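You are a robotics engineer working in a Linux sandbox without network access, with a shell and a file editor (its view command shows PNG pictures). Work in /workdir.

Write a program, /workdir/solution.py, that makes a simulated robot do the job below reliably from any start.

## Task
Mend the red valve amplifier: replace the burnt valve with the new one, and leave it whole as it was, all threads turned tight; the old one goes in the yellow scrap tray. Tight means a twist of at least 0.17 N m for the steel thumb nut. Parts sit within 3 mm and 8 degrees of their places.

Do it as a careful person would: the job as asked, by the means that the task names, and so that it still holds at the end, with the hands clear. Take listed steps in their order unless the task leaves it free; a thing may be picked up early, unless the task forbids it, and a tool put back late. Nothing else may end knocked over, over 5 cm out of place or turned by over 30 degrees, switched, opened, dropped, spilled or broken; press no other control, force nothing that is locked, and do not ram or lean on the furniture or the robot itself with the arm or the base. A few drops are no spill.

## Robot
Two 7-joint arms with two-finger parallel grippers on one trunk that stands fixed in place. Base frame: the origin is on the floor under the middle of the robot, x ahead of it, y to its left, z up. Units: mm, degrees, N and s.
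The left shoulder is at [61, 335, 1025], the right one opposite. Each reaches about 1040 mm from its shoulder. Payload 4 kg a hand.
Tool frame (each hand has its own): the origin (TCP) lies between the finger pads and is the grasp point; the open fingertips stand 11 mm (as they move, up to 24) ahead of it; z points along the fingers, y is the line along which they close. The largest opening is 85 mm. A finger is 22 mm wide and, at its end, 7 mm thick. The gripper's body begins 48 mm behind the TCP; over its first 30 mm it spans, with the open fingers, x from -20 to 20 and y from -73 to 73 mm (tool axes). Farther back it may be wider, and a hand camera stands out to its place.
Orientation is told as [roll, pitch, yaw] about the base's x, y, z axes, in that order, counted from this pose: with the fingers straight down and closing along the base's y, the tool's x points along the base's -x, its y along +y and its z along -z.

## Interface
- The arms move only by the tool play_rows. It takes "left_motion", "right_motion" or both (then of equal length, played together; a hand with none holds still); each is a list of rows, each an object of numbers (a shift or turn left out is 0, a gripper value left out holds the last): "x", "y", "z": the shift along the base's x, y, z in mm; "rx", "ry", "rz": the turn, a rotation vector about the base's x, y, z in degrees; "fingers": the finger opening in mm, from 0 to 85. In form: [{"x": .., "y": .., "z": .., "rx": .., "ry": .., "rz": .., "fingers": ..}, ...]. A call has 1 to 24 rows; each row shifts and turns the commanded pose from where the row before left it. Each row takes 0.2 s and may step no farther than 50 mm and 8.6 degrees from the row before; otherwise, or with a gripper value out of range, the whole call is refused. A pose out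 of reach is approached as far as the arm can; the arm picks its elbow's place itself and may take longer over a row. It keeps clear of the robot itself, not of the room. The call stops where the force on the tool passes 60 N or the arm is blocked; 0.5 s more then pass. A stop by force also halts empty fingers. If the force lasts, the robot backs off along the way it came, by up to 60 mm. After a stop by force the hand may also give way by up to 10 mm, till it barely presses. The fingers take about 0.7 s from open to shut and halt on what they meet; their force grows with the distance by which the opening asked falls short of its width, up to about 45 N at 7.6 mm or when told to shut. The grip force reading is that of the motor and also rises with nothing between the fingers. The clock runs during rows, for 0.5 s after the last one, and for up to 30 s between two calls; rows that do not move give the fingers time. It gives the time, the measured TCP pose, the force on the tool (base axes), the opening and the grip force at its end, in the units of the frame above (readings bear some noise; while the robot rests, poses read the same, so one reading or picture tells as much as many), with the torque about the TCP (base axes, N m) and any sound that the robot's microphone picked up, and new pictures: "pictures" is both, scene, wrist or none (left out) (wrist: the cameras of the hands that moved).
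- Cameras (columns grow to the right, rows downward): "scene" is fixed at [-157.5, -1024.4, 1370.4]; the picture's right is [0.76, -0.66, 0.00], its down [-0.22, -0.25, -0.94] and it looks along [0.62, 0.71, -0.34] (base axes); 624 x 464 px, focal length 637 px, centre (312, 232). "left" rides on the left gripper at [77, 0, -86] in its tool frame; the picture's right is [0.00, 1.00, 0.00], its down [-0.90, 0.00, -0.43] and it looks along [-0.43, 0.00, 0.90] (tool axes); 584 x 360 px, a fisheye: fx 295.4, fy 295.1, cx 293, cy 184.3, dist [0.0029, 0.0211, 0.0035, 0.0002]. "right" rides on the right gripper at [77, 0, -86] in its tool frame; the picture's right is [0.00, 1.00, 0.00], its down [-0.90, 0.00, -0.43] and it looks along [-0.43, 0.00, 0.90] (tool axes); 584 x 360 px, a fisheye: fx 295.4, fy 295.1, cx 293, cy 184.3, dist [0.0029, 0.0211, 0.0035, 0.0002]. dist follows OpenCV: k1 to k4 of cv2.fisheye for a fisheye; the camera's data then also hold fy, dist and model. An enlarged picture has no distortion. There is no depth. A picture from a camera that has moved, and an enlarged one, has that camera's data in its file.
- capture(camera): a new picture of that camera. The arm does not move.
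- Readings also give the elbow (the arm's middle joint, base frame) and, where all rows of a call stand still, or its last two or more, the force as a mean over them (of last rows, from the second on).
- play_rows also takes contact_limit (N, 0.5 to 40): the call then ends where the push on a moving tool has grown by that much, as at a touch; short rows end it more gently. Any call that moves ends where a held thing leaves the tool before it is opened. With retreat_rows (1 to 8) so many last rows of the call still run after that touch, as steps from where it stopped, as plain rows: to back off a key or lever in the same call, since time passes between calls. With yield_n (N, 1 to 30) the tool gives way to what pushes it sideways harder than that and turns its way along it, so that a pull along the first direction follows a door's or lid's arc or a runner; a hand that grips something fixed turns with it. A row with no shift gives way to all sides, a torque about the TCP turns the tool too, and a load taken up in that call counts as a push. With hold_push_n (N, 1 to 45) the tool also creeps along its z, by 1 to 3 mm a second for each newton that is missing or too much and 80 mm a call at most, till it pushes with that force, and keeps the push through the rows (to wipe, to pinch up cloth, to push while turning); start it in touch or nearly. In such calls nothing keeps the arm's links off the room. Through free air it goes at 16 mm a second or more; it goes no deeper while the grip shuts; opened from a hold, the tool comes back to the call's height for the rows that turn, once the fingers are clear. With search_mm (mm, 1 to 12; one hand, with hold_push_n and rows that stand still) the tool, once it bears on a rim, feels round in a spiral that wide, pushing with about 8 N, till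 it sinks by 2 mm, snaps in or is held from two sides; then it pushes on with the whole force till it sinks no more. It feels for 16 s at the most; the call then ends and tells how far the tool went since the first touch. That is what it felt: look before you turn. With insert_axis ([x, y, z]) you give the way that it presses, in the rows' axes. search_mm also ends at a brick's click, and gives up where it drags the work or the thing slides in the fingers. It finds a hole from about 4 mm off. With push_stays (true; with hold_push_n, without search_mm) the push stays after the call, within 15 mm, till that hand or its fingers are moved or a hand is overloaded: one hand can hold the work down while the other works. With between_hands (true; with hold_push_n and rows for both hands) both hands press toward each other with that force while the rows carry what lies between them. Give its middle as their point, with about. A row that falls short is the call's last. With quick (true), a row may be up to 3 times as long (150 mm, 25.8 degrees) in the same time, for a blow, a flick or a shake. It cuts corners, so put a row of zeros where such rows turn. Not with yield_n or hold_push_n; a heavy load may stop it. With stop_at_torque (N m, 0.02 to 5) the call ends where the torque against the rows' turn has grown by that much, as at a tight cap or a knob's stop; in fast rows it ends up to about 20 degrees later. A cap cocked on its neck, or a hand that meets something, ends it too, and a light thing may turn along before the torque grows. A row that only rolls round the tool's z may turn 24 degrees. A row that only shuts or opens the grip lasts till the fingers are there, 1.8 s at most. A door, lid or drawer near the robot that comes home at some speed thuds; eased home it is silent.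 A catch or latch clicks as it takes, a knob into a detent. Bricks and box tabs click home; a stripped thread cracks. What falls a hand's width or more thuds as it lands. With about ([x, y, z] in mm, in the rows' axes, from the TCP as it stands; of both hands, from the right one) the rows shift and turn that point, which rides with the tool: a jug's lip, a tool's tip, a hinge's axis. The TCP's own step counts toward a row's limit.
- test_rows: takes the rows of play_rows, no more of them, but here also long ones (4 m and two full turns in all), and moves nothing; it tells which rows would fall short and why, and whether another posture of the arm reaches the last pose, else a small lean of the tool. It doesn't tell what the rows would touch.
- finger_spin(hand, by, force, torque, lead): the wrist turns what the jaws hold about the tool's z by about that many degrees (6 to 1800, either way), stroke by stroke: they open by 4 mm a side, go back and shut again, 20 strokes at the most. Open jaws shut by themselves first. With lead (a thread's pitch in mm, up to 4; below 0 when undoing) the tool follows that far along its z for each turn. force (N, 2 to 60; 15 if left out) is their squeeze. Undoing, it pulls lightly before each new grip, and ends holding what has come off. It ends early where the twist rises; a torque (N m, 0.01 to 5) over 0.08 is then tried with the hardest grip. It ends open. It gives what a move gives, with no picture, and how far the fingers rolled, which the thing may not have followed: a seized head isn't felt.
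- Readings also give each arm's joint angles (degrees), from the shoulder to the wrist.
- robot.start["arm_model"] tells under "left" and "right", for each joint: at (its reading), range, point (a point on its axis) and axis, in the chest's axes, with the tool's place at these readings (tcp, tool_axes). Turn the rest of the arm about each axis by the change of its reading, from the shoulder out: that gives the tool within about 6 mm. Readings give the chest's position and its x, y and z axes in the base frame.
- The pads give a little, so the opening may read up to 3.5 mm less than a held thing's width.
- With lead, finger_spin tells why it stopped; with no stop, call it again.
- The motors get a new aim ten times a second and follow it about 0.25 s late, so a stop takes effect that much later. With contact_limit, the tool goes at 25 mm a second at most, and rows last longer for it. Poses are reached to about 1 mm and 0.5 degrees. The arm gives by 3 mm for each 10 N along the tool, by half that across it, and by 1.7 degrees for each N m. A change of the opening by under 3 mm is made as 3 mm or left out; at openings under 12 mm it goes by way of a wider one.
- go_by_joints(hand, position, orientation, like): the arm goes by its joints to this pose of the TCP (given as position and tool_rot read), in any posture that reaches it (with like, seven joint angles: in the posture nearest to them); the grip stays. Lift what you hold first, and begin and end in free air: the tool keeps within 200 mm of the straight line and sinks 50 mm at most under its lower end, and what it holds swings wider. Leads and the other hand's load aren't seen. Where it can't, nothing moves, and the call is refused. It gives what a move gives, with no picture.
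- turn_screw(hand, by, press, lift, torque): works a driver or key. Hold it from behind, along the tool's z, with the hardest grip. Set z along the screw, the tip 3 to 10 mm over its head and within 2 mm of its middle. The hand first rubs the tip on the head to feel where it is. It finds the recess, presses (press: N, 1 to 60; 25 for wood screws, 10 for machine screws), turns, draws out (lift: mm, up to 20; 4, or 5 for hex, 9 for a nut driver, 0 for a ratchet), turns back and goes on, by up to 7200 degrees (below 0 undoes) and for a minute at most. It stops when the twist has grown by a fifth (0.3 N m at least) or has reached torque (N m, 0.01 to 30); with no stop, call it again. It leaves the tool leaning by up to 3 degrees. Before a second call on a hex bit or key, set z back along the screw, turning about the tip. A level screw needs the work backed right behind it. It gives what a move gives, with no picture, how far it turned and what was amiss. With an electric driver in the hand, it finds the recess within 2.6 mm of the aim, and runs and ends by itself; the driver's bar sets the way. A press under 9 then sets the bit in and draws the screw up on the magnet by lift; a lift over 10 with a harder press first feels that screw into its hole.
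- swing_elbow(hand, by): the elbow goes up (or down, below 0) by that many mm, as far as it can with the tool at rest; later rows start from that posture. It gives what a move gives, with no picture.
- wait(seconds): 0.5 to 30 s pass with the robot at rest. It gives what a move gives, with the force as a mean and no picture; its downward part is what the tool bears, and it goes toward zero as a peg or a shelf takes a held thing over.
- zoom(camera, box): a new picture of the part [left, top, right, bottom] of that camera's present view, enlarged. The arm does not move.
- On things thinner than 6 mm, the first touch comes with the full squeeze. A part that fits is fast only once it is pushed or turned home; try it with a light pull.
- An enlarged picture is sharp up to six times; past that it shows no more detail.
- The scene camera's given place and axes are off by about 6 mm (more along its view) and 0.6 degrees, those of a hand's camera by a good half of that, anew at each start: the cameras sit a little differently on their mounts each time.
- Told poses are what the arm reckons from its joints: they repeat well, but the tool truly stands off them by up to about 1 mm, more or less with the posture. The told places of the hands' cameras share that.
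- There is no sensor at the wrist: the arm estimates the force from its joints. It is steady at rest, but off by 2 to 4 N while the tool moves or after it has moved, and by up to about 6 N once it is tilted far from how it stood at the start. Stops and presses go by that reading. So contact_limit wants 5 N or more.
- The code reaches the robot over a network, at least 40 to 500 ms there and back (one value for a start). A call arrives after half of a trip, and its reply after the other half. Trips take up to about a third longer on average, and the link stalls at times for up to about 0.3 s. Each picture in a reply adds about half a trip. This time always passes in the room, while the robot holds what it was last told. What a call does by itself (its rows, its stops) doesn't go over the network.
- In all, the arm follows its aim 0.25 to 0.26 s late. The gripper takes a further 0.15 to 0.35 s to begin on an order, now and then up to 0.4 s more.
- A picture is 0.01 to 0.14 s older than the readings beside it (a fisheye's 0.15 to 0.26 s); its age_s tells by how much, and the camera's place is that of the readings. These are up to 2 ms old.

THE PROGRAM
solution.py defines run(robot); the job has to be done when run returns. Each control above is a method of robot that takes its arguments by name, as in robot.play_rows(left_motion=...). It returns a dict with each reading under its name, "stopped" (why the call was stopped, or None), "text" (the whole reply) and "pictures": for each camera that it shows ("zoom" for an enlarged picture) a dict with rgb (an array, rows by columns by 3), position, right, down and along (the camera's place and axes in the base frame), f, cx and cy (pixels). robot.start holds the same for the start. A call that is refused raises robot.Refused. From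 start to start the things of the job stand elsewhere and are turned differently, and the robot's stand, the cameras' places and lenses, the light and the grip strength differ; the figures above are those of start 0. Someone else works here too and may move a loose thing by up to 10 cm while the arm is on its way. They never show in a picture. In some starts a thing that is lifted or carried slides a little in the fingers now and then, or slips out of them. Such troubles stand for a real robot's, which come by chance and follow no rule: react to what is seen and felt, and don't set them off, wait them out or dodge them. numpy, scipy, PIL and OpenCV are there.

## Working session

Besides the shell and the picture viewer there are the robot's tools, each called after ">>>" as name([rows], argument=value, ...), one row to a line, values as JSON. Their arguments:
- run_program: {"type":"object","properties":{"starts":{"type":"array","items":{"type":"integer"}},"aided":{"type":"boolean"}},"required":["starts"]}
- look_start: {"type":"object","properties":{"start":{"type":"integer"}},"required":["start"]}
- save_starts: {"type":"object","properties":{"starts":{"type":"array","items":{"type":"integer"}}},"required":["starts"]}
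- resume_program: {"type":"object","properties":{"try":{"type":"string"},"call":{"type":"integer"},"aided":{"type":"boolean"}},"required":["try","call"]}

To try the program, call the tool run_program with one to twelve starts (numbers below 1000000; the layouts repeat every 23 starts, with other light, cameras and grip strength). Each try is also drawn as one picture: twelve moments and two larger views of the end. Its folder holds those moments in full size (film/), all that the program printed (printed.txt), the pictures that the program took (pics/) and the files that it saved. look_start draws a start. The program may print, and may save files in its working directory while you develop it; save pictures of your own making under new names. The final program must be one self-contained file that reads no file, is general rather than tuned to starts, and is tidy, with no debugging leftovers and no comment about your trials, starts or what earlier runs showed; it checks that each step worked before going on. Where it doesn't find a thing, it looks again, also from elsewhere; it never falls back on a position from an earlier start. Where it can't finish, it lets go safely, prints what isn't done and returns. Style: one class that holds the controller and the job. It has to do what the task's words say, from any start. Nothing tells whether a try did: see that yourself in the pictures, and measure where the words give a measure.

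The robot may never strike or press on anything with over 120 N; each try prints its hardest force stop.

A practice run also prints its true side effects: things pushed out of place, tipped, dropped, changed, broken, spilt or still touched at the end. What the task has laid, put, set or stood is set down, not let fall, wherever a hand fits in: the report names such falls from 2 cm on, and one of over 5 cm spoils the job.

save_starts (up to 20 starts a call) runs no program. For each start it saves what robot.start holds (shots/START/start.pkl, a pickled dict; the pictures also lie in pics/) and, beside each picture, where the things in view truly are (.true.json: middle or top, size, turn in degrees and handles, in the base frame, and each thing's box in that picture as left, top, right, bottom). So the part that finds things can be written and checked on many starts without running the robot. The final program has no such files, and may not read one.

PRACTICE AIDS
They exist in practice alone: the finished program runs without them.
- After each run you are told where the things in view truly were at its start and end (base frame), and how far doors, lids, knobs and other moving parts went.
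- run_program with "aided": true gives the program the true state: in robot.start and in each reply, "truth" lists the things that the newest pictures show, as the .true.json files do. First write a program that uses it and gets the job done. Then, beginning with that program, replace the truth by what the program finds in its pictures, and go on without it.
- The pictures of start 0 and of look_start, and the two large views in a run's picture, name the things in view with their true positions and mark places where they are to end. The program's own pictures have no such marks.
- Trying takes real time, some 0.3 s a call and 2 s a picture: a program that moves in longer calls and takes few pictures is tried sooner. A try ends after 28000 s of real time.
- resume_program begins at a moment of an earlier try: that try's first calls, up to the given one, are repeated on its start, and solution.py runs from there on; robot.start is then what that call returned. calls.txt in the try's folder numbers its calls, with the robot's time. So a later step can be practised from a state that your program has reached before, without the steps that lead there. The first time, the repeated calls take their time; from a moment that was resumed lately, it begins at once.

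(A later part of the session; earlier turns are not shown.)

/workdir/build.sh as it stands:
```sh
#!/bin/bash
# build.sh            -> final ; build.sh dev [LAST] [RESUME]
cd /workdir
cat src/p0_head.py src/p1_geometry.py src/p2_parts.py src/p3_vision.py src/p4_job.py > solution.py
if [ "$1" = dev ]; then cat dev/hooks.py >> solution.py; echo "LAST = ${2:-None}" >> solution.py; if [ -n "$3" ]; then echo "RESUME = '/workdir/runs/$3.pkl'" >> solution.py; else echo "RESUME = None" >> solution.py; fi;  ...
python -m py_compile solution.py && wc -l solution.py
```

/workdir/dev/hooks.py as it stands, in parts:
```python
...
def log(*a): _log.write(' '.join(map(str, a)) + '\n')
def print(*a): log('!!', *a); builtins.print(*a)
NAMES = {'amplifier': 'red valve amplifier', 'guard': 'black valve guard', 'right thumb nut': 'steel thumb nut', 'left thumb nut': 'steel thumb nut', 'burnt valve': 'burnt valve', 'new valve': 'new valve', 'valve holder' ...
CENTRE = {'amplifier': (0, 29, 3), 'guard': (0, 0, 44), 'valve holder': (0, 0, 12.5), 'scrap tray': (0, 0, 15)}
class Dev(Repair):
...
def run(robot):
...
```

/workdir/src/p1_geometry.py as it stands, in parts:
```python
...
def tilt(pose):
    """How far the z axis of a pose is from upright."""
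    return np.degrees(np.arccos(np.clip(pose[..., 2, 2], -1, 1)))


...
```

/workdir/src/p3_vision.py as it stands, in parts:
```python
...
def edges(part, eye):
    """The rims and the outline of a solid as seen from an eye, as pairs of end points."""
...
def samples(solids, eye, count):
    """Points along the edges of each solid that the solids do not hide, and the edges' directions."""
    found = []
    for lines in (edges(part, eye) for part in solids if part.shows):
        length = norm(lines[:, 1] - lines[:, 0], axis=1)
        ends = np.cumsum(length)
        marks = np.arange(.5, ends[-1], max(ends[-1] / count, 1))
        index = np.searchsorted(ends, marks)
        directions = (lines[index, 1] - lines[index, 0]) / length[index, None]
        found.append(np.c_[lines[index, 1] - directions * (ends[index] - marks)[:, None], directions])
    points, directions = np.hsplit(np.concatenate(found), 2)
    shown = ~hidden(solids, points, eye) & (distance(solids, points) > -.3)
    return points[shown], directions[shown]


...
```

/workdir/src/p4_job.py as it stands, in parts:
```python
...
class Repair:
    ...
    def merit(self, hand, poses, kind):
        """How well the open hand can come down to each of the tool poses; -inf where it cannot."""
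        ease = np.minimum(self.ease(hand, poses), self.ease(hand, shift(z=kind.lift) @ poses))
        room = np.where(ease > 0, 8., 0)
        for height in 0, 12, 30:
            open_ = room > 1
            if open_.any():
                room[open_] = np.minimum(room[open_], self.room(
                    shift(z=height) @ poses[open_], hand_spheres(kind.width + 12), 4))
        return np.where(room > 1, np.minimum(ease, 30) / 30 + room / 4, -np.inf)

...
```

```bash
cd /workdir && python - <<'E'
p=open('src/p4_job.py').read()
a="np.minimum(ease, 30) / 30 + room / 4, -np.inf)"
assert a in p
p=p.replace(a,"np.minimum(ease, 30) / 30 + room / 4 + tilt(poses) / 120, -np.inf)")
open('src/p4_job.py','w').write(p)
E
python dev/dry.py 018_start0 018_start3 | grep -v nut; ./build.sh dev
```

```text
   take guard right [619.94 -24.34 872.93] lean 30 ease 78.0
   put guard [ 699.98 -643.37  798.96] lean 30 ease 47.0
   take burnt valve left [606.45 -74.9  856.96] lean 60 ease 41.0
   put burnt valve [929.32 194.31 769.69] lean 30 ease 23.0
   take new valve right [ 758.89 -423.62  776.5 ] lean 45 ease 56.0
   put new valve [618.65 -68.32 835.46] lean 45 ease 41.0
   take guard right [ 698.57 -644.79  826.43] lean 30 ease 47.0
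   put guard [620.   -22.34 844.85] lean 30 ease 78.0
The amplifier is mended.
018_start0 rows 2522 cpu 1.5
   take guard right [597.57  37.07 873.41] lean 15 ease 105.0
   put guard [ 676.64 -555.99  799.05] lean 15 ease 92.0
   take burnt valve left [572.54  -9.94 850.05] lean 60 ease 32.0
   put burnt valve [871.38 199.96 770.39] lean 30 ease 38.0
   take new valve right [ 717.03 -319.94  781.07] lean 15 ease 29.0
   put new valve [585.92  -6.36 835.55] lean 75 ease 21.0
   take guard right [ 675.91 -556.72  826.91] lean 15 ease 92.0
   put guard [597.83  38.07 844.93] lean 15 ease 105.0
The amplifier is mended.
018_start3 rows 2548 cpu 1.6
1330 solution.py
```

>>> run_program(starts=[1,4,6,7,9,10,12,14,16,17,18,21], aided=true)

```text
start 1: the program crashed; ended at 115 s after 80 calls; force stops 0; side effects: none; picture: runs/021_start1/film.png
truly, at the start (base frame, mm): red valve amplifier middle [690.0, 45.0, 799.0], turned -89.0 degrees; black valve guard middle [661.0, 44.0, 840.0], turned -89.0 degrees; small valve middle [660.0, 104.0, 828.0], turned -89.0 degrees; small valve middle [661.0, 64.0, 828.0], turned -89.0 degrees; new valve middle [675.0, -198.0, 766.0], turned -11.0 degrees; steel thumb nut middle [659.0, 170.0, 807.0], turned -89.0 degrees; steel thumb nut middle [663.0, -82.0, 807.0], turned -89.0 degrees; burnt valve middle [662.0, -2.0, 837.0], turned -89.0 degrees; yellow scrap tray top [940.0, 254.0, 754.0], turned -100.0 degrees; wooden valve holder middle [653.0, -244.0, 762.0], turned -109.0 degrees; blue cloth middle [718.0, 360.0, 771.0], its own corners [[605.0, 340.0, 751.0], [709.0, 360.0, 751.0], [843.0, 433.0, 752.0], [680.0, 318.0, 754.0]], 18% lying open
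truly, at the end (base frame, mm): red valve amplifier middle [690.0, 45.0, 799.0], turned -89.0 degrees; black valve guard middle [661.0, 44.0, 840.0], turned -89.0 degrees; small valve middle [660.0, 104.0, 828.0], turned -89.0 degrees; small valve middle [661.0, 64.0, 828.0], turned -89.0 degrees; new valve middle [675.0, -198.0, 766.0], turned -11.0 degrees; steel thumb nut middle [659.0, 170.0, 807.0], turned -89.0 degrees; steel thumb nut middle [663.0, -82.0, 807.0], turned -89.0 degrees; burnt valve middle [662.0, -2.0, 837.0], turned -89.0 degrees; yellow scrap tray top [940.0, 254.0, 754.0], turned -100.0 degrees; wooden valve holder middle [653.0, -244.0, 762.0], turned -109.0 degrees; blue cloth middle [718.0, 360.0, 771.0], its own corners [[605.0, 340.0, 751.0], [709.0, 360.0, 751.0], [843.0, 433.0, 752.0], [680.0, 318.0, 754.0]], 18% lying open
Traceback (most recent call last):
  File "solution.py", line 1327, in run
    j.run()
    ~~~~~^^
  File "solution.py", line 1221, in run
    while steps and self.persist(*steps[0][1:]):
                    ~~~~~~~~~~~~^^^^^^^^^^^^^^^
  File "solution.py", line 1307, in persist
    return super().persist(step, *a)
           ~~~~~~~~~~~~~~~^^^^^^^^^^
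  File "solution.py", line 1198, in persist
    step(*arguments)
    ~~~~^^^^^^^^^^^^
  File "solution.py", line 855, in survey
    self.locate(self.new, hint=middle(self.holder))
    ~~~~~~~~~~~^^^^^^^^^^^^^^^^^^^^^^^^^^^^^^^^^^^^
  File "solution.py", line 802, in locate
    if self.scan(thing, None, area, 130) and self.scan(thing, hand, middle(thing), 25, focus):
       ~~~~~~~~~^^^^^^^^^^^^^^^^^^^^^^^^
  File "solution.py", line 790, in scan
    return self.spot(self.new, views, centre, radius)
           ~~~~~~~~~^^^^^^^^^^^^^^^^^^^^^^^^^^^^^^^^^
  File "solution.py", line 1268, in spot
    t = time.process_time(); r = super().spot(thing, views, centre, radius)
                                 ~~~~~~~~~~~~^^^^^^^^^^^^^^^^^^^^^^^^^^^^^^
  File "solution.py", line 759, in spot
    poses = seek(kind, shift(z=surface) @ stances, surface + height, views, centre, radius)
  File "solution.py", line 463, in seek
    points, directions = samples(kind.solids, place(inv(stance), [0, 0, 5000]), 300)
                         ~~~~~~~^^^^^^^^^^^^^^^^^^^^^^^^^^^^^^^^^^^^^^^^^^^^^^^^^^^^
  File "solution.py", line 249, in samples
    marks = np.arange(.5, ends[-1], max(ends[-1] / count, 1))
                          ~~~~^^^^
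IndexError: index -1 is out of bounds for axis 0 with size 0

start 4: the program crashed; ended at 123 s after 80 calls; force stops 0; side effects: none; picture: runs/021_start4/film.png
truly, at the start (base frame, mm): red valve amplifier middle [679.0, 57.0, 799.0], turned -75.0 degrees; black valve guard middle [651.0, 50.0, 840.0], turned -75.0 degrees; small valve middle [636.0, 108.0, 828.0], turned -75.0 degrees; small valve middle [646.0, 69.0, 828.0], turned -75.0 degrees; new valve middle [675.0, -319.0, 766.0], turned 62.0 degrees; steel thumb nut middle [619.0, 171.0, 807.0], turned -75.0 degrees; steel thumb nut middle [683.0, -72.0, 807.0], turned -75.0 degrees; burnt valve middle [663.0, 5.0, 837.0], turned -75.0 degrees; yellow scrap tray top [923.0, 189.0, 754.0], turned -88.0 degrees
truly, at the end (base frame, mm): red valve amplifier middle [679.0, 57.0, 799.0], turned -75.0 degrees; black valve guard middle [651.0, 50.0, 840.0], turned -75.0 degrees; new valve middle [675.0, -319.0, 766.0], turned 62.0 degrees; steel thumb nut middle [619.0, 171.0, 807.0], turned -75.0 degrees; steel thumb nut middle [683.0, -72.0, 807.0], turned -75.0 degrees; yellow scrap tray top [923.0, 189.0, 754.0], turned -88.0 degrees; wooden valve holder middle [728.0, -329.0, 762.0], turned -104.0 degrees; blue cloth middle [718.0, 310.0, 771.0], its own corners [[605.0, 290.0, 751.0], [709.0, 310.0, 751.0], [843.0, 383.0, 752.0], [680.0, 268.0, 754.0]], 18% lying open
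Traceback (most recent call last):
  File "solution.py", line 1327, in run
    j.run()
    ~~~~~^^
  File "solution.py", line 1221, in run
    while steps and self.persist(*steps[0][1:]):
                    ~~~~~~~~~~~~^^^^^^^^^^^^^^^
  File "solution.py", line 1307, in persist
    return super().persist(step, *a)
           ~~~~~~~~~~~~~~~^^^^^^^^^^
  File "solution.py", line 1198, in persist
    step(*arguments)
    ~~~~^^^^^^^^^^^^
  File "solution.py", line 855, in survey
    self.locate(self.new, hint=middle(self.holder))
    ~~~~~~~~~~~^^^^^^^^^^^^^^^^^^^^^^^^^^^^^^^^^^^^
  File "solution.py", line 802, in locate
    if self.scan(thing, None, area, 130) and self.scan(thing, hand, middle(thing), 25, focus):
       ~~~~~~~~~^^^^^^^^^^^^^^^^^^^^^^^^
  File "solution.py", line 790, in scan
    return self.spot(self.new, views, centre, radius)
           ~~~~~~~~~^^^^^^^^^^^^^^^^^^^^^^^^^^^^^^^^^
  File "solution.py", line 1268, in spot
    t = time.process_time(); r = super().spot(thing, views, centre, radius)
                                 ~~~~~~~~~~~~^^^^^^^^^^^^^^^^^^^^^^^^^^^^^^
  File "solution.py", line 759, in spot
    poses = seek(kind, shift(z=surface) @ stances, surface + height, views, centre, radius)
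  File "solution.py", line 463, in seek
    points, directions = samples(kind.solids, place(inv(stance), [0, 0, 5000]), 300)
                         ~~~~~~~^^^^^^^^^^^^^^^^^^^^^^^^^^^^^^^^^^^^^^^^^^^^^^^^^^^^
  File "solution.py", line 249, in samples
    marks = np.arange(.5, ends[-1], max(ends[-1] / count, 1))
                          ~~~~^^^^
IndexError: index -1 is out of bounds for axis 0 with size 0

start 6: the program crashed; ended at 156 s after 80 calls; force stops 0; side effects: none; picture: runs/021_start6/film.png
truly, at the start (base frame, mm): red valve amplifier middle [605.0, 7.0, 799.0], turned -79.0 degrees; black valve guard middle [576.0, 2.0, 840.0], turned -79.0 degrees; small valve middle [565.0, 61.0, 828.0], turned -79.0 degrees; small valve middle [572.0, 21.0, 828.0], turned -79.0 degrees; new valve middle [697.0, -208.0, 766.0], turned -92.0 degrees; steel thumb nut middle [552.0, 125.0, 807.0], turned -79.0 degrees; steel thumb nut middle [601.0, -122.0, 807.0], turned -79.0 degrees; burnt valve middle [585.0, -43.0, 837.0], turned -79.0 degrees; yellow scrap tray top [893.0, 279.0, 754.0], turned -98.0 degrees; wooden valve holder middle [650.0, -250.0, 762.0], turned -90.0 degrees; blue cloth middle [668.0, 360.0, 771.0], its own corners [[555.0, 340.0, 751.0], [659.0, 360.0, 751.0], [793.0, 433.0, 752.0], [630.0, 318.0, 754.0]], 18% lying open
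truly, at the end (base frame, mm): red valve amplifier middle [605.0, 7.0, 799.0], turned -79.0 degrees; black valve guard middle [576.0, 2.0, 840.0], turned -79.0 degrees; new valve middle [697.0, -208.0, 766.0], turned -92.0 degrees; steel thumb nut middle [552.0, 125.0, 807.0], turned -79.0 degrees; steel thumb nut middle [601.0, -122.0, 807.0], turned -79.0 degrees; yellow scrap tray top [893.0, 279.0, 754.0], turned -98.0 degrees; wooden valve holder middle [650.0, -250.0, 762.0], turned -90.0 degrees; blue cloth middle [668.0, 360.0, 771.0], its own corners [[555.0, 340.0, 751.0], [659.0, 360.0, 751.0], [793.0, 433.0, 752.0], [630.0, 318.0, 754.0]], 18% lying open
Traceback (most recent call last):
  File "solution.py", line 1327, in run
    j.run()
    ~~~~~^^
  File "solution.py", line 1221, in run
    while steps and self.persist(*steps[0][1:]):
                    ~~~~~~~~~~~~^^^^^^^^^^^^^^^
  File "solution.py", line 1307, in persist
    return super().persist(step, *a)
           ~~~~~~~~~~~~~~~^^^^^^^^^^
  File "solution.py", line 1198, in persist
    step(*arguments)
    ~~~~^^^^^^^^^^^^
  File "solution.py", line 855, in survey
    self.locate(self.new, hint=middle(self.holder))
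    ~~~~~~~~~~~^^^^^^^^^^^^^^^^^^^^^^^^^^^^^^^^^^^^
  File "solution.py", line 802, in locate
    if self.scan(thing, None, area, 130) and self.scan(thing, hand, middle(thing), 25, focus):
       ~~~~~~~~~^^^^^^^^^^^^^^^^^^^^^^^^
  File "solution.py", line 790, in scan
    return self.spot(self.new, views, centre, radius)
           ~~~~~~~~~^^^^^^^^^^^^^^^^^^^^^^^^^^^^^^^^^
  File "solution.py", line 1268, in spot
    t = time.process_time(); r = super().spot(thing, views, centre, radius)
                                 ~~~~~~~~~~~~^^^^^^^^^^^^^^^^^^^^^^^^^^^^^^
  File "solution.py", line 759, in spot
    poses = seek(kind, shift(z=surface) @ stances, surface + height, views, centre, radius)
  File "solution.py", line 463, in seek
    points, directions = samples(kind.solids, place(inv(stance), [0, 0, 5000]), 300)
                         ~~~~~~~^^^^^^^^^^^^^^^^^^^^^^^^^^^^^^^^^^^^^^^^^^^^^^^^^^^^
  File "solution.py", line 249, in samples
    marks = np.arange(.5, ends[-1], max(ends[-1] / count, 1))
                          ~~~~^^^^
IndexError: index -1 is out of bounds for axis 0 with size 0

start 7: the program crashed; ended at 144 s after 80 calls; force stops 0; side effects: none; picture: runs/021_start7/film.png
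truly, at the start (base frame, mm): red valve amplifier middle [627.0, 45.0, 799.0], turned -75.0 degrees; black valve guard middle [599.0, 37.0, 840.0], turned -75.0 degrees; small valve middle [583.0, 95.0, 828.0], turned -75.0 degrees; small valve middle [593.0, 57.0, 828.0], turned -75.0 degrees; new valve middle [549.0, -308.0, 766.0], turned 8.0 degrees; steel thumb nut middle [566.0, 159.0, 807.0], turned -75.0 degrees; steel thumb nut middle [632.0, -84.0, 807.0], turned -75.0 degrees; burnt valve middle [611.0, -7.0, 837.0], turned -75.0 degrees; yellow scrap tray top [871.0, 203.0, 754.0], turned -72.0 degrees; wooden valve holder middle [662.0, -257.0, 762.0], turned -101.0 degrees; blue cloth middle [668.0, 310.0, 771.0], its own corners [[555.0, 290.0, 751.0], [659.0, 310.0, 751.0], [793.0, 383.0, 752.0], [630.0, 268.0, 754.0]], 18% lying open
truly, at the end (base frame, mm): red valve amplifier middle [627.0, 45.0, 799.0], turned -75.0 degrees; black valve guard middle [599.0, 37.0, 840.0], turned -75.0 degrees; small valve middle [583.0, 95.0, 828.0], turned -75.0 degrees; small valve middle [593.0, 57.0, 828.0], turned -75.0 degrees; new valve middle [549.0, -308.0, 766.0], turned 8.0 degrees; steel thumb nut middle [566.0, 159.0, 807.0], turned -75.0 degrees; steel thumb nut middle [632.0, -84.0, 807.0], turned -75.0 degrees; burnt valve middle [611.0, -7.0, 837.0], turned -75.0 degrees; yellow scrap tray top [871.0, 203.0, 754.0], turned -72.0 degrees; wooden valve holder middle [662.0, -257.0, 762.0], turned -101.0 degrees; blue cloth middle [668.0, 310.0, 771.0], its own corners [[555.0, 290.0, 751.0], [659.0, 310.0, 751.0], [793.0, 383.0, 752.0], [630.0, 268.0, 754.0]], 18% lying open
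Traceback (most recent call last):
  File "solution.py", line 1327, in run
    j.run()
    ~~~~~^^
  File "solution.py", line 1221, in run
    while steps and self.persist(*steps[0][1:]):
                    ~~~~~~~~~~~~^^^^^^^^^^^^^^^
  File "solution.py", line 1307, in persist
    return super().persist(step, *a)
           ~~~~~~~~~~~~~~~^^^^^^^^^^
  File "solution.py", line 1198, in persist
    step(*arguments)
    ~~~~^^^^^^^^^^^^
  File "solution.py", line 855, in survey
    self.locate(self.new, hint=middle(self.holder))
    ~~~~~~~~~~~^^^^^^^^^^^^^^^^^^^^^^^^^^^^^^^^^^^^
  File "solution.py", line 802, in locate
    if self.scan(thing, None, area, 130) and self.scan(thing, hand, middle(thing), 25, focus):
       ~~~~~~~~~^^^^^^^^^^^^^^^^^^^^^^^^
  File "solution.py", line 790, in scan
    return self.spot(self.new, views, centre, radius)
           ~~~~~~~~~^^^^^^^^^^^^^^^^^^^^^^^^^^^^^^^^^
  File "solution.py", line 1268, in spot
    t = time.process_time(); r = super().spot(thing, views, centre, radius)
                                 ~~~~~~~~~~~~^^^^^^^^^^^^^^^^^^^^^^^^^^^^^^
  File "solution.py", line 759, in spot
    poses = seek(kind, shift(z=surface) @ stances, surface + height, views, centre, radius)
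  File "solution.py", line 463, in seek
    points, directions = samples(kind.solids, place(inv(stance), [0, 0, 5000]), 300)
                         ~~~~~~~^^^^^^^^^^^^^^^^^^^^^^^^^^^^^^^^^^^^^^^^^^^^^^^^^^^^
  File "solution.py", line 249, in samples
    marks = np.arange(.5, ends[-1], max(ends[-1] / count, 1))
                          ~~~~^^^^
IndexError: index -1 is out of bounds for axis 0 with size 0

start 9: the program crashed; ended at 139 s after 82 calls; force stops 0; side effects: none; picture: runs/021_start9/film.png
truly, at the start (base frame, mm): red valve amplifier middle [622.0, 44.0, 799.0], turned -77.0 degrees; black valve guard middle [593.0, 37.0, 840.0], turned -77.0 degrees; small valve middle [579.0, 96.0, 828.0], turned -77.0 degrees; small valve middle [588.0, 57.0, 828.0], turned -77.0 degrees; new valve middle [573.0, -220.0, 766.0], turned 66.0 degrees; steel thumb nut middle [565.0, 160.0, 807.0], turned -77.0 degrees; steel thumb nut middle [621.0, -86.0, 807.0], turned -77.0 degrees; burnt valve middle [603.0, -8.0, 837.0], turned -77.0 degrees; yellow scrap tray top [860.0, 292.0, 754.0], turned -91.0 degrees; wooden valve holder middle [624.0, -243.0, 762.0], turned -129.0 degrees; blue cloth middle [668.0, 360.0, 771.0], its own corners [[555.0, 340.0, 751.0], [659.0, 360.0, 751.0], [793.0, 433.0, 752.0], [630.0, 318.0, 754.0]], 18% lying open
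truly, at the end (base frame, mm): red valve amplifier middle [622.0, 44.0, 799.0], turned -77.0 degrees; black valve guard middle [593.0, 37.0, 840.0], turned -77.0 degrees; small valve middle [579.0, 96.0, 828.0], turned -77.0 degrees; small valve middle [588.0, 57.0, 828.0], turned -77.0 degrees; new valve middle [573.0, -220.0, 766.0], turned 66.0 degrees; steel thumb nut middle [565.0, 160.0, 807.0], turned -77.0 degrees; steel thumb nut middle [621.0, -86.0, 807.0], turned -77.0 degrees; burnt valve middle [603.0, -8.0, 837.0], turned -77.0 degrees; yellow scrap tray top [860.0, 292.0, 754.0], turned -91.0 degrees; wooden valve holder middle [624.0, -243.0, 762.0], turned -129.0 degrees; blue cloth middle [668.0, 360.0, 771.0], its own corners [[555.0, 340.0, 751.0], [659.0, 360.0, 751.0], [793.0, 433.0, 752.0], [630.0, 318.0, 754.0]], 18% lying open
Traceback (most recent call last):
  File "solution.py", line 1327, in run
    j.run()
    ~~~~~^^
  File "solution.py", line 1221, in run
    while steps and self.persist(*steps[0][1:]):
                    ~~~~~~~~~~~~^^^^^^^^^^^^^^^
  File "solution.py", line 1307, in persist
    return super().persist(step, *a)
           ~~~~~~~~~~~~~~~^^^^^^^^^^
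  File "solution.py", line 1198, in persist
    step(*arguments)
    ~~~~^^^^^^^^^^^^
  File "solution.py", line 855, in survey
    self.locate(self.new, hint=middle(self.holder))
    ~~~~~~~~~~~^^^^^^^^^^^^^^^^^^^^^^^^^^^^^^^^^^^^
  File "solution.py", line 802, in locate
    if self.scan(thing, None, area, 130) and self.scan(thing, hand, middle(thing), 25, focus):
       ~~~~~~~~~^^^^^^^^^^^^^^^^^^^^^^^^
  File "solution.py", line 790, in scan
    return self.spot(self.new, views, centre, radius)
           ~~~~~~~~~^^^^^^^^^^^^^^^^^^^^^^^^^^^^^^^^^
  File "solution.py", line 1268, in spot
    t = time.process_time(); r = super().spot(thing, views, centre, radius)
                                 ~~~~~~~~~~~~^^^^^^^^^^^^^^^^^^^^^^^^^^^^^^
  File "solution.py", line 759, in spot
    poses = seek(kind, shift(z=surface) @ stances, surface + height, views, centre, radius)
  File "solution.py", line 463, in seek
    points, directions = samples(kind.solids, place(inv(stance), [0, 0, 5000]), 300)
                         ~~~~~~~^^^^^^^^^^^^^^^^^^^^^^^^^^^^^^^^^^^^^^^^^^^^^^^^^^^^
  File "solution.py", line 249, in samples
    marks = np.arange(.5, ends[-1], max(ends[-1] / count, 1))
                          ~~~~^^^^
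IndexError: index -1 is out of bounds for axis 0 with size 0

start 10: the program ran to its end; ended at 471 s after 285 calls; force stops 0; side effects: none; picture: runs/021_start10/film.png
truly, at the start (base frame, mm): red valve amplifier middle [550.0, -392.0, 799.0], turned -143.0 degrees; black valve guard middle [532.0, -369.0, 840.0], turned -143.0 degrees; small valve middle [580.0, -332.0, 828.0], turned -143.0 degrees; small valve middle [548.0, -357.0, 828.0], turned -143.0 degrees; new valve middle [374.0, -622.0, 765.0], turned -25.0 degrees; steel thumb nut middle [633.0, -292.0, 807.0], turned -143.0 degrees; steel thumb nut middle [432.0, -445.0, 807.0], turned -143.0 degrees; burnt valve middle [496.0, -397.0, 837.0], turned -143.0 degrees; yellow scrap tray top [900.0, -427.0, 754.0], turned -146.0 degrees; wooden valve holder middle [324.0, -609.0, 762.0], turned -117.0 degrees
truly, at the end (base frame, mm): red valve amplifier middle [550.0, -392.0, 799.0], turned -143.0 degrees; black valve guard middle [532.0, -369.0, 840.0], turned -143.0 degrees; small valve middle [580.0, -332.0, 828.0], turned -143.0 degrees; small valve middle [548.0, -357.0, 828.0], turned -143.0 degrees; new valve middle [374.0, -622.0, 765.0], turned -25.0 degrees; steel thumb nut middle [633.0, -292.0, 807.0], turned -143.0 degrees; steel thumb nut middle [432.0, -445.0, 807.0], turned -143.0 degrees; burnt valve middle [496.0, -397.0, 837.0], turned -143.0 degrees; yellow scrap tray top [900.0, -427.0, 754.0], turned -146.0 degrees; wooden valve holder middle [324.0, -609.0, 762.0], turned -117.0 degrees; blue cloth middle [798.0, -217.0, 771.0], its own corners [[704.0, -152.0, 751.0], [791.0, -211.0, 751.0], [938.0, -255.0, 752.0], [741.0, -220.0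, 754.0]], 18% lying open; yellow scrap tray middle [900.0, -427.0, 765.0], turned -146.0 degrees
it found no way there; nothing moved
it found no way there; nothing moved
it found no way there; nothing moved
it found no way there; nothing moved
it found no way there; nothing moved
it found no way there; nothing moved
it found no way there; nothing moved
it found no way there; nothing moved
it found no way there; nothing moved
Not done: look over the table; take off the right thumb nut; take off the left thumb nut; take off the guard; lay the burnt valve in the tray; fit the new valve; put the guard back; screw the right thumb nut tight; screw the left thumb nut tight

start 12: the program crashed; ended at 144 s after 78 calls; force stops 0; side effects: none; picture: runs/021_start12/film.png
truly, at the start (base frame, mm): red valve amplifier middle [653.0, -7.0, 799.0], turned -86.0 degrees; black valve guard middle [624.0, -9.0, 840.0], turned -86.0 degrees; small valve middle [620.0, 51.0, 828.0], turned -86.0 degrees; small valve middle [623.0, 11.0, 828.0], turned -86.0 degrees; new valve middle [611.0, -230.0, 766.0], turned 141.0 degrees; steel thumb nut middle [615.0, 117.0, 807.0], turned -86.0 degrees; steel thumb nut middle [633.0, -135.0, 807.0], turned -86.0 degrees; burnt valve middle [627.0, -55.0, 837.0], turned -86.0 degrees; yellow scrap tray top [884.0, 159.0, 754.0], turned -77.0 degrees; wooden valve holder middle [691.0, -288.0, 762.0], turned -86.0 degrees; blue cloth middle [668.0, 310.0, 771.0], its own corners [[555.0, 290.0, 751.0], [659.0, 310.0, 751.0], [793.0, 383.0, 752.0], [630.0, 268.0, 754.0]], 18% lying open
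truly, at the end (base frame, mm): red valve amplifier middle [653.0, -7.0, 799.0], turned -86.0 degrees; black valve guard middle [624.0, -9.0, 840.0], turned -86.0 degrees; small valve middle [620.0, 51.0, 828.0], turned -86.0 degrees; small valve middle [623.0, 11.0, 828.0], turned -86.0 degrees; new valve middle [611.0, -230.0, 766.0], turned 141.0 degrees; steel thumb nut middle [615.0, 117.0, 807.0], turned -86.0 degrees; steel thumb nut middle [633.0, -135.0, 807.0], turned -86.0 degrees; burnt valve middle [627.0, -55.0, 837.0], turned -86.0 degrees; yellow scrap tray top [884.0, 159.0, 754.0], turned -77.0 degrees; wooden valve holder middle [691.0, -288.0, 762.0], turned -86.0 degrees; blue cloth middle [668.0, 310.0, 771.0], its own corners [[555.0, 290.0, 751.0], [659.0, 310.0, 751.0], [793.0, 383.0, 752.0], [630.0, 268.0, 754.0]], 18% lying open
Traceback (most recent call last):
  File "solution.py", line 1327, in run
    j.run()
    ~~~~~^^
  File "solution.py", line 1221, in run
    while steps and self.persist(*steps[0][1:]):
                    ~~~~~~~~~~~~^^^^^^^^^^^^^^^
  File "solution.py", line 1307, in persist
    return super().persist(step, *a)
           ~~~~~~~~~~~~~~~^^^^^^^^^^
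  File "solution.py", line 1198, in persist
    step(*arguments)
    ~~~~^^^^^^^^^^^^
  File "solution.py", line 855, in survey
    self.locate(self.new, hint=middle(self.holder))
    ~~~~~~~~~~~^^^^^^^^^^^^^^^^^^^^^^^^^^^^^^^^^^^^
  File "solution.py", line 802, in locate
    if self.scan(thing, None, area, 130) and self.scan(thing, hand, middle(thing), 25, focus):
       ~~~~~~~~~^^^^^^^^^^^^^^^^^^^^^^^^
  File "solution.py", line 790, in scan
    return self.spot(self.new, views, centre, radius)
           ~~~~~~~~~^^^^^^^^^^^^^^^^^^^^^^^^^^^^^^^^^
  File "solution.py", line 1268, in spot
    t = time.process_time(); r = super().spot(thing, views, centre, radius)
                                 ~~~~~~~~~~~~^^^^^^^^^^^^^^^^^^^^^^^^^^^^^^
  File "solution.py", line 759, in spot
    poses = seek(kind, shift(z=surface) @ stances, surface + height, views, centre, radius)
  File "solution.py", line 463, in seek
    points, directions = samples(kind.solids, place(inv(stance), [0, 0, 5000]), 300)
                         ~~~~~~~^^^^^^^^^^^^^^^^^^^^^^^^^^^^^^^^^^^^^^^^^^^^^^^^^^^^
  File "solution.py", line 249, in samples
    marks = np.arange(.5, ends[-1], max(ends[-1] / count, 1))
                          ~~~~^^^^
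IndexError: index -1 is out of bounds for axis 0 with size 0

start 14: the program crashed; ended at 134 s after 93 calls; force stops 0; side effects: none; picture: runs/021_start14/film.png
truly, at the start (base frame, mm): red valve amplifier middle [638.0, -21.0, 799.0], turned -82.0 degrees; black valve guard middle [609.0, -25.0, 840.0], turned -82.0 degrees; small valve middle [600.0, 34.0, 828.0], turned -82.0 degrees; small valve middle [606.0, -6.0, 828.0], turned -82.0 degrees; new valve middle [682.0, -286.0, 803.0], turned -122.0 degrees; steel thumb nut middle [590.0, 99.0, 807.0], turned -82.0 degrees; steel thumb nut middle [627.0, -150.0, 807.0], turned -82.0 degrees; burnt valve middle [615.0, -71.0, 837.0], turned -82.0 degrees; yellow scrap tray top [883.0, 192.0, 754.0], turned -83.0 degrees; wooden valve holder middle [682.0, -286.0, 762.0], turned -122.0 degrees; blue cloth middle [668.0, 310.0, 771.0], its own corners [[555.0, 290.0, 751.0], [659.0, 310.0, 751.0], [793.0, 383.0, 752.0], [630.0, 268.0, 754.0]], 18% lying open
truly, at the end (base frame, mm): red valve amplifier middle [638.0, -21.0, 799.0], turned -82.0 degrees; black valve guard middle [609.0, -25.0, 840.0], turned -82.0 degrees; new valve middle [682.0, -286.0, 803.0], turned -122.0 degrees; steel thumb nut middle [590.0, 99.0, 807.0], turned -82.0 degrees; steel thumb nut middle [627.0, -150.0, 807.0], turned -82.0 degrees; yellow scrap tray top [883.0, 192.0, 754.0], turned -83.0 degrees; wooden valve holder middle [682.0, -286.0, 762.0], turned -122.0 degrees; blue cloth middle [668.0, 310.0, 771.0], its own corners [[555.0, 290.0, 751.0], [659.0, 310.0, 751.0], [793.0, 383.0, 752.0], [630.0, 268.0, 754.0]], 18% lying open; yellow scrap tray middle [883.0, 192.0, 765.0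], turned -83.0 degrees
Traceback (most recent call last):
  File "solution.py", line 1327, in run
    j.run()
    ~~~~~^^
  File "solution.py", line 1221, in run
    while steps and self.persist(*steps[0][1:]):
                    ~~~~~~~~~~~~^^^^^^^^^^^^^^^
  File "solution.py", line 1307, in persist
    return super().persist(step, *a)
           ~~~~~~~~~~~~~~~^^^^^^^^^^
  File "solution.py", line 1198, in persist
    step(*arguments)
    ~~~~^^^^^^^^^^^^
  File "solution.py", line 1081, in remove_nut
    self.grasp(nut, *self.nut_grasp(nut))
    ~~~~~~~~~~^^^^^^^^^^^^^^^^^^^^^^^^^^^
  File "solution.py", line 948, in grasp
    self.check(self.amplifier if thing.seated else thing, middle(thing))
    ~~~~~~~~~~^^^^^^^^^^^^^^^^^^^^^^^^^^^^^^^^^^^^^^^^^^^^^^^^^^^^^^^^^^
  File "solution.py", line 1284, in check
    try: super().check(thing, target)
         ~~~~~~~~~~~~~^^^^^^^^^^^^^^^
  File "solution.py", line 815, in check
    support, pose = self.fitted(kind, thing.pose, [view], self.others(*parts))
                    ~~~~~~~~~~~^^^^^^^^^^^^^^^^^^^^^^^^^^^^^^^^^^^^^^^^^^^^^^^
  File "solution.py", line 1265, in fitted
    r = super().fitted(*a, **k); s.fits.append(round(float(r[0]), 2)); return r
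  File "solution.py", line 738, in fitted
    sights = [sight(view, kind.solids, pose, others) for view in views]
              ~~~~~^^^^^^^^^^^^^^^^^^^^^^^^^^^^^^^^^
  File "solution.py", line 368, in sight
    points, directions = samples(solids, place(inv(pose), eye), 100)
                         ~~~~~~~^^^^^^^^^^^^^^^^^^^^^^^^^^^^^^^^^^^^
  File "solution.py", line 249, in samples
    marks = np.arange(.5, ends[-1], max(ends[-1] / count, 1))
                          ~~~~^^^^
IndexError: index -1 is out of bounds for axis 0 with size 0

start 16: the program crashed; ended at 111 s after 78 calls; force stops 0; side effects: none; picture: runs/021_start16/film.png
truly, at the start (base frame, mm): red valve amplifier middle [698.0, -111.0, 799.0], turned -103.0 degrees; black valve guard middle [669.0, -104.0, 840.0], turned -103.0 degrees; small valve middle [683.0, -46.0, 828.0], turned -103.0 degrees; small valve middle [674.0, -85.0, 828.0], turned -103.0 degrees; new valve middle [577.0, -404.0, 766.0], turned -162.0 degrees; steel thumb nut middle [697.0, 19.0, 807.0], turned -103.0 degrees; steel thumb nut middle [641.0, -227.0, 807.0], turned -103.0 degrees; burnt valve middle [659.0, -149.0, 837.0], turned -103.0 degrees; yellow scrap tray top [854.0, 168.0, 754.0], turned -101.0 degrees
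truly, at the end (base frame, mm): red valve amplifier middle [698.0, -111.0, 799.0], turned -103.0 degrees; black valve guard middle [669.0, -104.0, 840.0], turned -103.0 degrees; new valve middle [577.0, -404.0, 766.0], turned -162.0 degrees; steel thumb nut middle [697.0, 19.0, 807.0], turned -103.0 degrees; steel thumb nut middle [641.0, -227.0, 807.0], turned -103.0 degrees; burnt valve middle [659.0, -149.0, 837.0], turned -103.0 degrees; yellow scrap tray top [854.0, 168.0, 754.0], turned -101.0 degrees; wooden valve holder middle [655.0, -361.0, 762.0], turned -103.0 degrees; blue cloth middle [668.0, 260.0, 771.0], its own corners [[555.0, 240.0, 751.0], [659.0, 260.0, 751.0], [793.0, 333.0, 752.0], [630.0, 218.0, 754.0]], 18% lying open
Traceback (most recent call last):
  File "solution.py", line 1327, in run
    j.run()
    ~~~~~^^
  File "solution.py", line 1221, in run
    while steps and self.persist(*steps[0][1:]):
                    ~~~~~~~~~~~~^^^^^^^^^^^^^^^
  File "solution.py", line 1307, in persist
    return super().persist(step, *a)
           ~~~~~~~~~~~~~~~^^^^^^^^^^
  File "solution.py", line 1198, in persist
    step(*arguments)
    ~~~~^^^^^^^^^^^^
  File "solution.py", line 855, in survey
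    self.locate(self.new, hint=middle(self.holder))
    ~~~~~~~~~~~^^^^^^^^^^^^^^^^^^^^^^^^^^^^^^^^^^^^
  File "solution.py", line 802, in locate
    if self.scan(thing, None, area, 130) and self.scan(thing, hand, middle(thing), 25, focus):
       ~~~~~~~~~^^^^^^^^^^^^^^^^^^^^^^^^
  File "solution.py", line 790, in scan
    return self.spot(self.new, views, centre, radius)
           ~~~~~~~~~^^^^^^^^^^^^^^^^^^^^^^^^^^^^^^^^^
  File "solution.py", line 1268, in spot
    t = time.process_time(); r = super().spot(thing, views, centre, radius)
                                 ~~~~~~~~~~~~^^^^^^^^^^^^^^^^^^^^^^^^^^^^^^
  File "solution.py", line 759, in spot
    poses = seek(kind, shift(z=surface) @ stances, surface + height, views, centre, radius)
  File "solution.py", line 463, in seek
    points, directions = samples(kind.solids, place(inv(stance), [0, 0, 5000]), 300)
                         ~~~~~~~^^^^^^^^^^^^^^^^^^^^^^^^^^^^^^^^^^^^^^^^^^^^^^^^^^^^
  File "solution.py", line 249, in samples
    marks = np.arange(.5, ends[-1], max(ends[-1] / count, 1))
                          ~~~~^^^^
IndexError: index -1 is out of bounds for axis 0 with size 0

start 17: the program crashed; ended at 117 s after 78 calls; force stops 0; side effects: none; picture: runs/021_start17/film.png
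truly, at the start (base frame, mm): red valve amplifier middle [650.0, -113.0, 799.0], turned -79.0 degrees; black valve guard middle [621.0, -119.0, 840.0], turned -79.0 degrees; small valve middle [610.0, -60.0, 828.0], turned -79.0 degrees; small valve middle [617.0, -99.0, 828.0], turned -79.0 degrees; new valve middle [671.0, -358.0, 766.0], turned -103.0 degrees; steel thumb nut middle [597.0, 5.0, 807.0], turned -79.0 degrees; steel thumb nut middle [645.0, -242.0, 807.0], turned -79.0 degrees; burnt valve middle [630.0, -164.0, 837.0], turned -79.0 degrees; yellow scrap tray top [871.0, 195.0, 754.0], turned -68.0 degrees; wooden valve holder middle [621.0, -348.0, 762.0], turned -81.0 degrees
truly, at the end (base frame, mm): red valve amplifier middle [650.0, -113.0, 799.0], turned -79.0 degrees; black valve guard middle [621.0, -119.0, 840.0], turned -79.0 degrees; small valve middle [610.0, -60.0, 828.0], turned -79.0 degrees; small valve middle [617.0, -99.0, 828.0], turned -79.0 degrees; new valve middle [671.0, -358.0, 766.0], turned -103.0 degrees; steel thumb nut middle [597.0, 5.0, 807.0], turned -79.0 degrees; steel thumb nut middle [645.0, -242.0, 807.0], turned -79.0 degrees; burnt valve middle [630.0, -164.0, 837.0], turned -79.0 degrees; yellow scrap tray top [871.0, 195.0, 754.0], turned -68.0 degrees; wooden valve holder middle [621.0, -348.0, 762.0], turned -81.0 degrees; blue cloth middle [668.0, 260.0, 771.0], its own corners [[555.0, 240.0, 751.0], [659.0, 260.0, 751.0], [793.0, 333.0, 752.0], [630.0, 218.0, 754.0]], 18% lying open
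Traceback (most recent call last):
  File "solution.py", line 1327, in run
    j.run()
    ~~~~~^^
  File "solution.py", line 1221, in run
    while steps and self.persist(*steps[0][1:]):
                    ~~~~~~~~~~~~^^^^^^^^^^^^^^^
  File "solution.py", line 1307, in persist
    return super().persist(step, *a)
           ~~~~~~~~~~~~~~~^^^^^^^^^^
  File "solution.py", line 1198, in persist
    step(*arguments)
    ~~~~^^^^^^^^^^^^
  File "solution.py", line 855, in survey
    self.locate(self.new, hint=middle(self.holder))
    ~~~~~~~~~~~^^^^^^^^^^^^^^^^^^^^^^^^^^^^^^^^^^^^
  File "solution.py", line 802, in locate
    if self.scan(thing, None, area, 130) and self.scan(thing, hand, middle(thing), 25, focus):
       ~~~~~~~~~^^^^^^^^^^^^^^^^^^^^^^^^
  File "solution.py", line 790, in scan
    return self.spot(self.new, views, centre, radius)
           ~~~~~~~~~^^^^^^^^^^^^^^^^^^^^^^^^^^^^^^^^^
  File "solution.py", line 1268, in spot
    t = time.process_time(); r = super().spot(thing, views, centre, radius)
                                 ~~~~~~~~~~~~^^^^^^^^^^^^^^^^^^^^^^^^^^^^^^
  File "solution.py", line 759, in spot
    poses = seek(kind, shift(z=surface) @ stances, surface + height, views, centre, radius)
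  File "solution.py", line 463, in seek
    points, directions = samples(kind.solids, place(inv(stance), [0, 0, 5000]), 300)
                         ~~~~~~~^^^^^^^^^^^^^^^^^^^^^^^^^^^^^^^^^^^^^^^^^^^^^^^^^^^^
  File "solution.py", line 249, in samples
    marks = np.arange(.5, ends[-1], max(ends[-1] / count, 1))
                          ~~~~^^^^
IndexError: index -1 is out of bounds for axis 0 with size 0

start 18: the program ran to its end; ended at 409 s after 285 calls; force stops 0; side effects: none; picture: runs/021_start18/film.png
truly, at the start (base frame, mm): red valve amplifier middle [481.0, -396.0, 799.0], turned -145.0 degrees; black valve guard middle [465.0, -371.0, 840.0], turned -145.0 degrees; small valve middle [514.0, -337.0, 828.0], turned -145.0 degrees; small valve middle [481.0, -360.0, 828.0], turned -145.0 degrees; new valve middle [302.0, -655.0, 766.0], turned 140.0 degrees; steel thumb nut middle [568.0, -299.0, 807.0], turned -145.0 degrees; steel thumb nut middle [361.0, -444.0, 807.0], turned -145.0 degrees; burnt valve middle [427.0, -398.0, 837.0], turned -145.0 degrees; yellow scrap tray top [780.0, -400.0, 754.0], turned -136.0 degrees; wooden valve holder middle [351.0, -586.0, 762.0], turned -165.0 degrees
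truly, at the end (base frame, mm): red valve amplifier middle [481.0, -396.0, 799.0], turned -145.0 degrees; black valve guard middle [465.0, -371.0, 840.0], turned -145.0 degrees; small valve middle [514.0, -337.0, 828.0], turned -145.0 degrees; small valve middle [481.0, -360.0, 828.0], turned -145.0 degrees; new valve middle [302.0, -655.0, 766.0], turned 140.0 degrees; steel thumb nut middle [568.0, -299.0, 807.0], turned -145.0 degrees; steel thumb nut middle [361.0, -444.0, 807.0], turned -145.0 degrees; burnt valve middle [427.0, -398.0, 837.0], turned -145.0 degrees; yellow scrap tray top [780.0, -400.0, 754.0], turned -136.0 degrees; wooden valve holder middle [351.0, -586.0, 762.0], turned -165.0 degrees; yellow scrap tray middle [780.0, -400.0, 765.0], turned -136.0 degrees; blue cloth middle [762.0, -182.0, 771.0], its own corners [[669.0, -116.0, 751.0], [756.0, -176.0, 751.0], [902.0, -220.0, 752.0], [706.0, -185.0, 754.0]], 18% lying open
it found no way there; nothing moved
it found no way there; nothing moved
it found no way there; nothing moved
it found no way there; nothing moved
it found no way there; nothing moved
it found no way there; nothing moved
it found no way there; nothing moved
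it found no way there; nothing moved
it found no way there; nothing moved
Not done: look over the table; take off the right thumb nut; take off the left thumb nut; take off the guard; lay the burnt valve in the tray; fit the new valve; put the guard back; screw the right thumb nut tight; screw the left thumb nut tight

start 21: the program crashed; ended at 138 s after 93 calls; force stops 0; side effects: none; picture: runs/021_start21/film.png
truly, at the start (base frame, mm): red valve amplifier middle [643.0, -3.0, 799.0], turned -95.0 degrees; black valve guard middle [614.0, 0.0, 840.0], turned -95.0 degrees; small valve middle [618.0, 59.0, 828.0], turned -95.0 degrees; small valve middle [615.0, 20.0, 828.0], turned -95.0 degrees; new valve middle [656.0, -262.0, 803.0], turned -103.0 degrees; steel thumb nut middle [624.0, 125.0, 807.0], turned -95.0 degrees; steel thumb nut middle [603.0, -126.0, 807.0], turned -95.0 degrees; burnt valve middle [610.0, -46.0, 837.0], turned -95.0 degrees; yellow scrap tray top [872.0, 245.0, 754.0], turned -70.0 degrees; wooden valve holder middle [656.0, -262.0, 762.0], turned -103.0 degrees; blue cloth middle [668.0, 310.0, 771.0], its own corners [[555.0, 290.0, 751.0], [659.0, 310.0, 751.0], [793.0, 383.0, 752.0], [630.0, 268.0, 754.0]], 18% lying open
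truly, at the end (base frame, mm): red valve amplifier middle [643.0, -3.0, 799.0], turned -95.0 degrees; black valve guard middle [614.0, 0.0, 840.0], turned -95.0 degrees; small valve middle [615.0, 20.0, 828.0], turned -95.0 degrees; new valve middle [656.0, -262.0, 803.0], turned -103.0 degrees; steel thumb nut middle [624.0, 125.0, 807.0], turned -95.0 degrees; steel thumb nut middle [603.0, -126.0, 807.0], turned -95.0 degrees; burnt valve middle [610.0, -46.0, 837.0], turned -95.0 degrees; yellow scrap tray top [872.0, 245.0, 754.0], turned -70.0 degrees; wooden valve holder middle [656.0, -262.0, 762.0], turned -103.0 degrees; blue cloth middle [668.0, 310.0, 771.0], its own corners [[555.0, 290.0, 751.0], [659.0, 310.0, 751.0], [793.0, 383.0, 752.0], [630.0, 268.0, 754.0]], 18% lying open
Traceback (most recent call last):
  File "solution.py", line 1327, in run
    j.run()
    ~~~~~^^
  File "solution.py", line 1221, in run
    while steps and self.persist(*steps[0][1:]):
                    ~~~~~~~~~~~~^^^^^^^^^^^^^^^
  File "solution.py", line 1307, in persist
    return super().persist(step, *a)
           ~~~~~~~~~~~~~~~^^^^^^^^^^
  File "solution.py", line 1198, in persist
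    step(*arguments)
    ~~~~^^^^^^^^^^^^
  File "solution.py", line 1081, in remove_nut
    self.grasp(nut, *self.nut_grasp(nut))
    ~~~~~~~~~~^^^^^^^^^^^^^^^^^^^^^^^^^^^
  File "solution.py", line 948, in grasp
    self.check(self.amplifier if thing.seated else thing, middle(thing))
    ~~~~~~~~~~^^^^^^^^^^^^^^^^^^^^^^^^^^^^^^^^^^^^^^^^^^^^^^^^^^^^^^^^^^
  File "solution.py", line 1284, in check
    try: super().check(thing, target)
         ~~~~~~~~~~~~~^^^^^^^^^^^^^^^
  File "solution.py", line 815, in check
    support, pose = self.fitted(kind, thing.pose, [view], self.others(*parts))
                    ~~~~~~~~~~~^^^^^^^^^^^^^^^^^^^^^^^^^^^^^^^^^^^^^^^^^^^^^^^
  File "solution.py", line 1265, in fitted
    r = super().fitted(*a, **k); s.fits.append(round(float(r[0]), 2)); return r
  File "solution.py", line 738, in fitted
    sights = [sight(view, kind.solids, pose, others) for view in views]
              ~~~~~^^^^^^^^^^^^^^^^^^^^^^^^^^^^^^^^^
  File "solution.py", line 368, in sight
    points, directions = samples(solids, place(inv(pose), eye), 100)
                         ~~~~~~~^^^^^^^^^^^^^^^^^^^^^^^^^^^^^^^^^^^^
  File "solution.py", line 249, in samples
    marks = np.arange(.5, ends[-1], max(ends[-1] / count, 1))
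                          ~~~~^^^^
IndexError: index -1 is out of bounds for axis 0 with size 0
```

```bash
cd /workdir && python - <<'E'
p=open('src/p3_vision.py').read()
a="    for lines in (edges(part, eye) for part in solids if part.shows):"
p=p.replace(a,"    for lines in filter(len, (edges(part, eye) for part in solids if part.shows)):")
open('src/p3_vision.py','w').write(p)
h=open('dev/hooks.py').read()
h=h.replace("    j.run()\n","    try: j.run()\n    except Exception: log('!! CRASH', traceback.format_exc()); builtins.print('CRASH')\n")
h=h.replace("def print(*a): log('!!', *a); builtins.print(*a)","def print(*a):\n    log('!!', *a)\n    if a[0].startswith(('Not done', 'The amp')): builtins.print(a[0][:50])")
open('dev/hooks.py','w').write(h)
E
head -9 runs/021_start10/log.txt | cut -c1-170; head -8 runs/021_start18/log.txt | cut -c1-170; sed -n 22,30p runs/021_start10/calls.txt | tr '\n' ';'; for n in 14 21; do grep -E "holder|valve" runs/021_start$n/log.txt | cut -c1-170; done; grep -h "jump" runs/021_start{1,4,6,7,9,12,14,16,17,21}/log.txt | awk '{print}' | cut -c1-110 | grep -v "98\.\|97\.  2" | head
```

```text
== survey [] t 0.0 cpu 0 wall 0
    jump [  20.   18.   56.   79.  -15.   91. -145.] [-52.  21. -49.  97.  24.  51. -20.]
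  spot amplifier r130 right views [0, 1] True [0.84, 0.19, 0.23, 0.15, 0.14] at [ 548.8 -389.9  800.1] err [-1.2  2.1  1.1] yaw -142.8/-143.0 tilt 0.0/0 cpu 3.7
    jump [-67. -26. -72. 120.   0.  43. -16.] [-54.  12. -98. 119.  52.  67. -74.]
  spot amplifier r25 right views [2, 3] True [0.78] at [ 549.3 -390.   800.6] err [-0.7  2.   1.6] yaw -142.8/-143.0 tilt 0.0/0 cpu 0.2
  calibrate right [ 1.5 -0.9  2.9 -0.1  0.1 -0.2] at [ 532.2 -368.7  840.6] err [0.2 0.3 0.6] yaw -142.7/-143.0 tilt 0.0/0
    jump [-107.   -7. -123.  114.   32.   66. -105.] [ -39.   14.  -76.  114.   47.   83. -127.]
!! it found no way there; nothing moved
    jump [  2. -56.  55. 112.  24.  74.  34.] [-52.  21. -49.  97.  24.  51. -20.]
== survey [] t 0.0 cpu 0 wall 0
    jump [ -18.    8.   21.   95.   -3.   77. -140.] [-53.  21. -49.  98.  23.  50. -19.]
    jump [-43. -31. -55. 127.   4.  50. -25.] [ -68.   18. -127.  127.   49.   79.  -89.]
  spot amplifier r130 right views [0, 1] True [0.82, 0.24, 0.13, 0.17, 0.1] at [ 479.2 -394.7  800.3] err [-1.8  1.3  1.3] yaw -144.9/-145.0 tilt 0.0/0 cpu 3.9
  spot amplifier r25 right views [2, 3] True [0.73] at [ 478.9 -394.7  801.3] err [-2.1  1.3  2.3] yaw -144.8/-145.0 tilt 0.0/0 cpu 0.2
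  calibrate right [ 1.2 -2.4  3.5 -0.1 -0.2  0. ] at [ 464.7 -371.5  840.7] err [-0.3 -0.5  0.7] yaw -144.9/-145.0 tilt 0.0/0
    jump [-121.    1. -147.  119.   35.   75. -119.] [ -52.   11.  -91.  118.   40.   85. -133.]
!! it found no way there; nothing moved
22 41.7 s zoom;23 42.0 s test_rows;24 46.0 s play_rows;25 46.2 s zoom;26 46.7 s test_rows;27 50.0 s play_rows;28 51.3 s play_rows;29 55.1 s go_by_joints;30 56.4 s play_rows;  spot valve holder r130 right views [18, 19] True [0.82, 0.44, 0.23, 0.28, 0.18] at [ 681.4 -285.6  762.1] err [-0.6  0.4  0.1] yaw 57.7/-122.0 tilt 0.0/0 cpu 0.5
  spot valve holder r25 right views [20, 21] True [0.81] at [ 681.5 -285.3  761.8] err [-0.5  0.7 -0.2] yaw 57.6/-122.0 tilt 0.0/0 cpu 0.1
  spot valve holder r130 right views [22, 23] True [0.81] at [ 681.4 -285.4  761.8] err [-0.6  0.6 -0.2] yaw 57.6/-122.0 tilt 0.0/0 cpu 0.1
  spot new valve r130 right views [22, 23] True [0.79, 0.8] at [ 681.4 -285.5  802.8] err [-0.6  0.5 -0.2] yaw 62.9/-122.0 tilt 0.0/0 cpu 0.1
  spot valve holder r90 right views [24, 25] True [0.81] at [ 681.7 -285.1  761.6] err [-0.3  0.9 -0.4] yaw 57.6/-122.0 tilt 0.0/0 cpu 0.1
  spot new valve r25 right views [24, 25] True [0.87, 0.86] at [ 681.7 -285.1  802.8] err [-0.3  0.9 -0.2] yaw 59.6/-122.0 tilt 0.0/0 cpu 0.1
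  spot valve holder r130 right views [18, 19] True [0.8, 0.44, 0.32, 0.3, 0.31] at [ 653.5 -262.7  762.6] err [-2.5 -0.7  0.6] yaw 77.2/-103.0 tilt 0.0/0 cpu 0.6
  spot valve holder r25 right views [20, 21] True [0.79] at [ 654.3 -262.4  762.5] err [-1.7 -0.4  0.5] yaw 77.3/-103.0 tilt 0.0/0 cpu 0.1
  spot valve holder r130 right views [22, 23] True [0.77] at [ 653.7 -262.5  762.6] err [-2.3 -0.5  0.6] yaw 77.1/-103.0 tilt 0.0/0 cpu 0.1
  spot new valve r130 right views [22, 23] True [0.82, 0.81] at [ 654.4 -262.   803.8] err [-1.6  0.   0.8] yaw 79.6/-103.0 tilt 0.0/0 cpu 0.1
  spot valve holder r90 right views [24, 25] True [0.77] at [ 654.3 -262.4  762.5] err [-1.7 -0.4  0.5] yaw 77.2/-103.0 tilt 0.0/0 cpu 0.1
  spot new valve r25 right views [24, 25] True [0.83, 0.84] at [ 654.5 -262.4  803.4] err [-1.5 -0.4  0.4] yaw 77.9/-103.0 tilt 0.0/0 cpu 0.1
    jump [ 32.   8.  -5.  77.   1.  95. 143.] [-52.  22. -49.  96.  24.  51. -20.]
```

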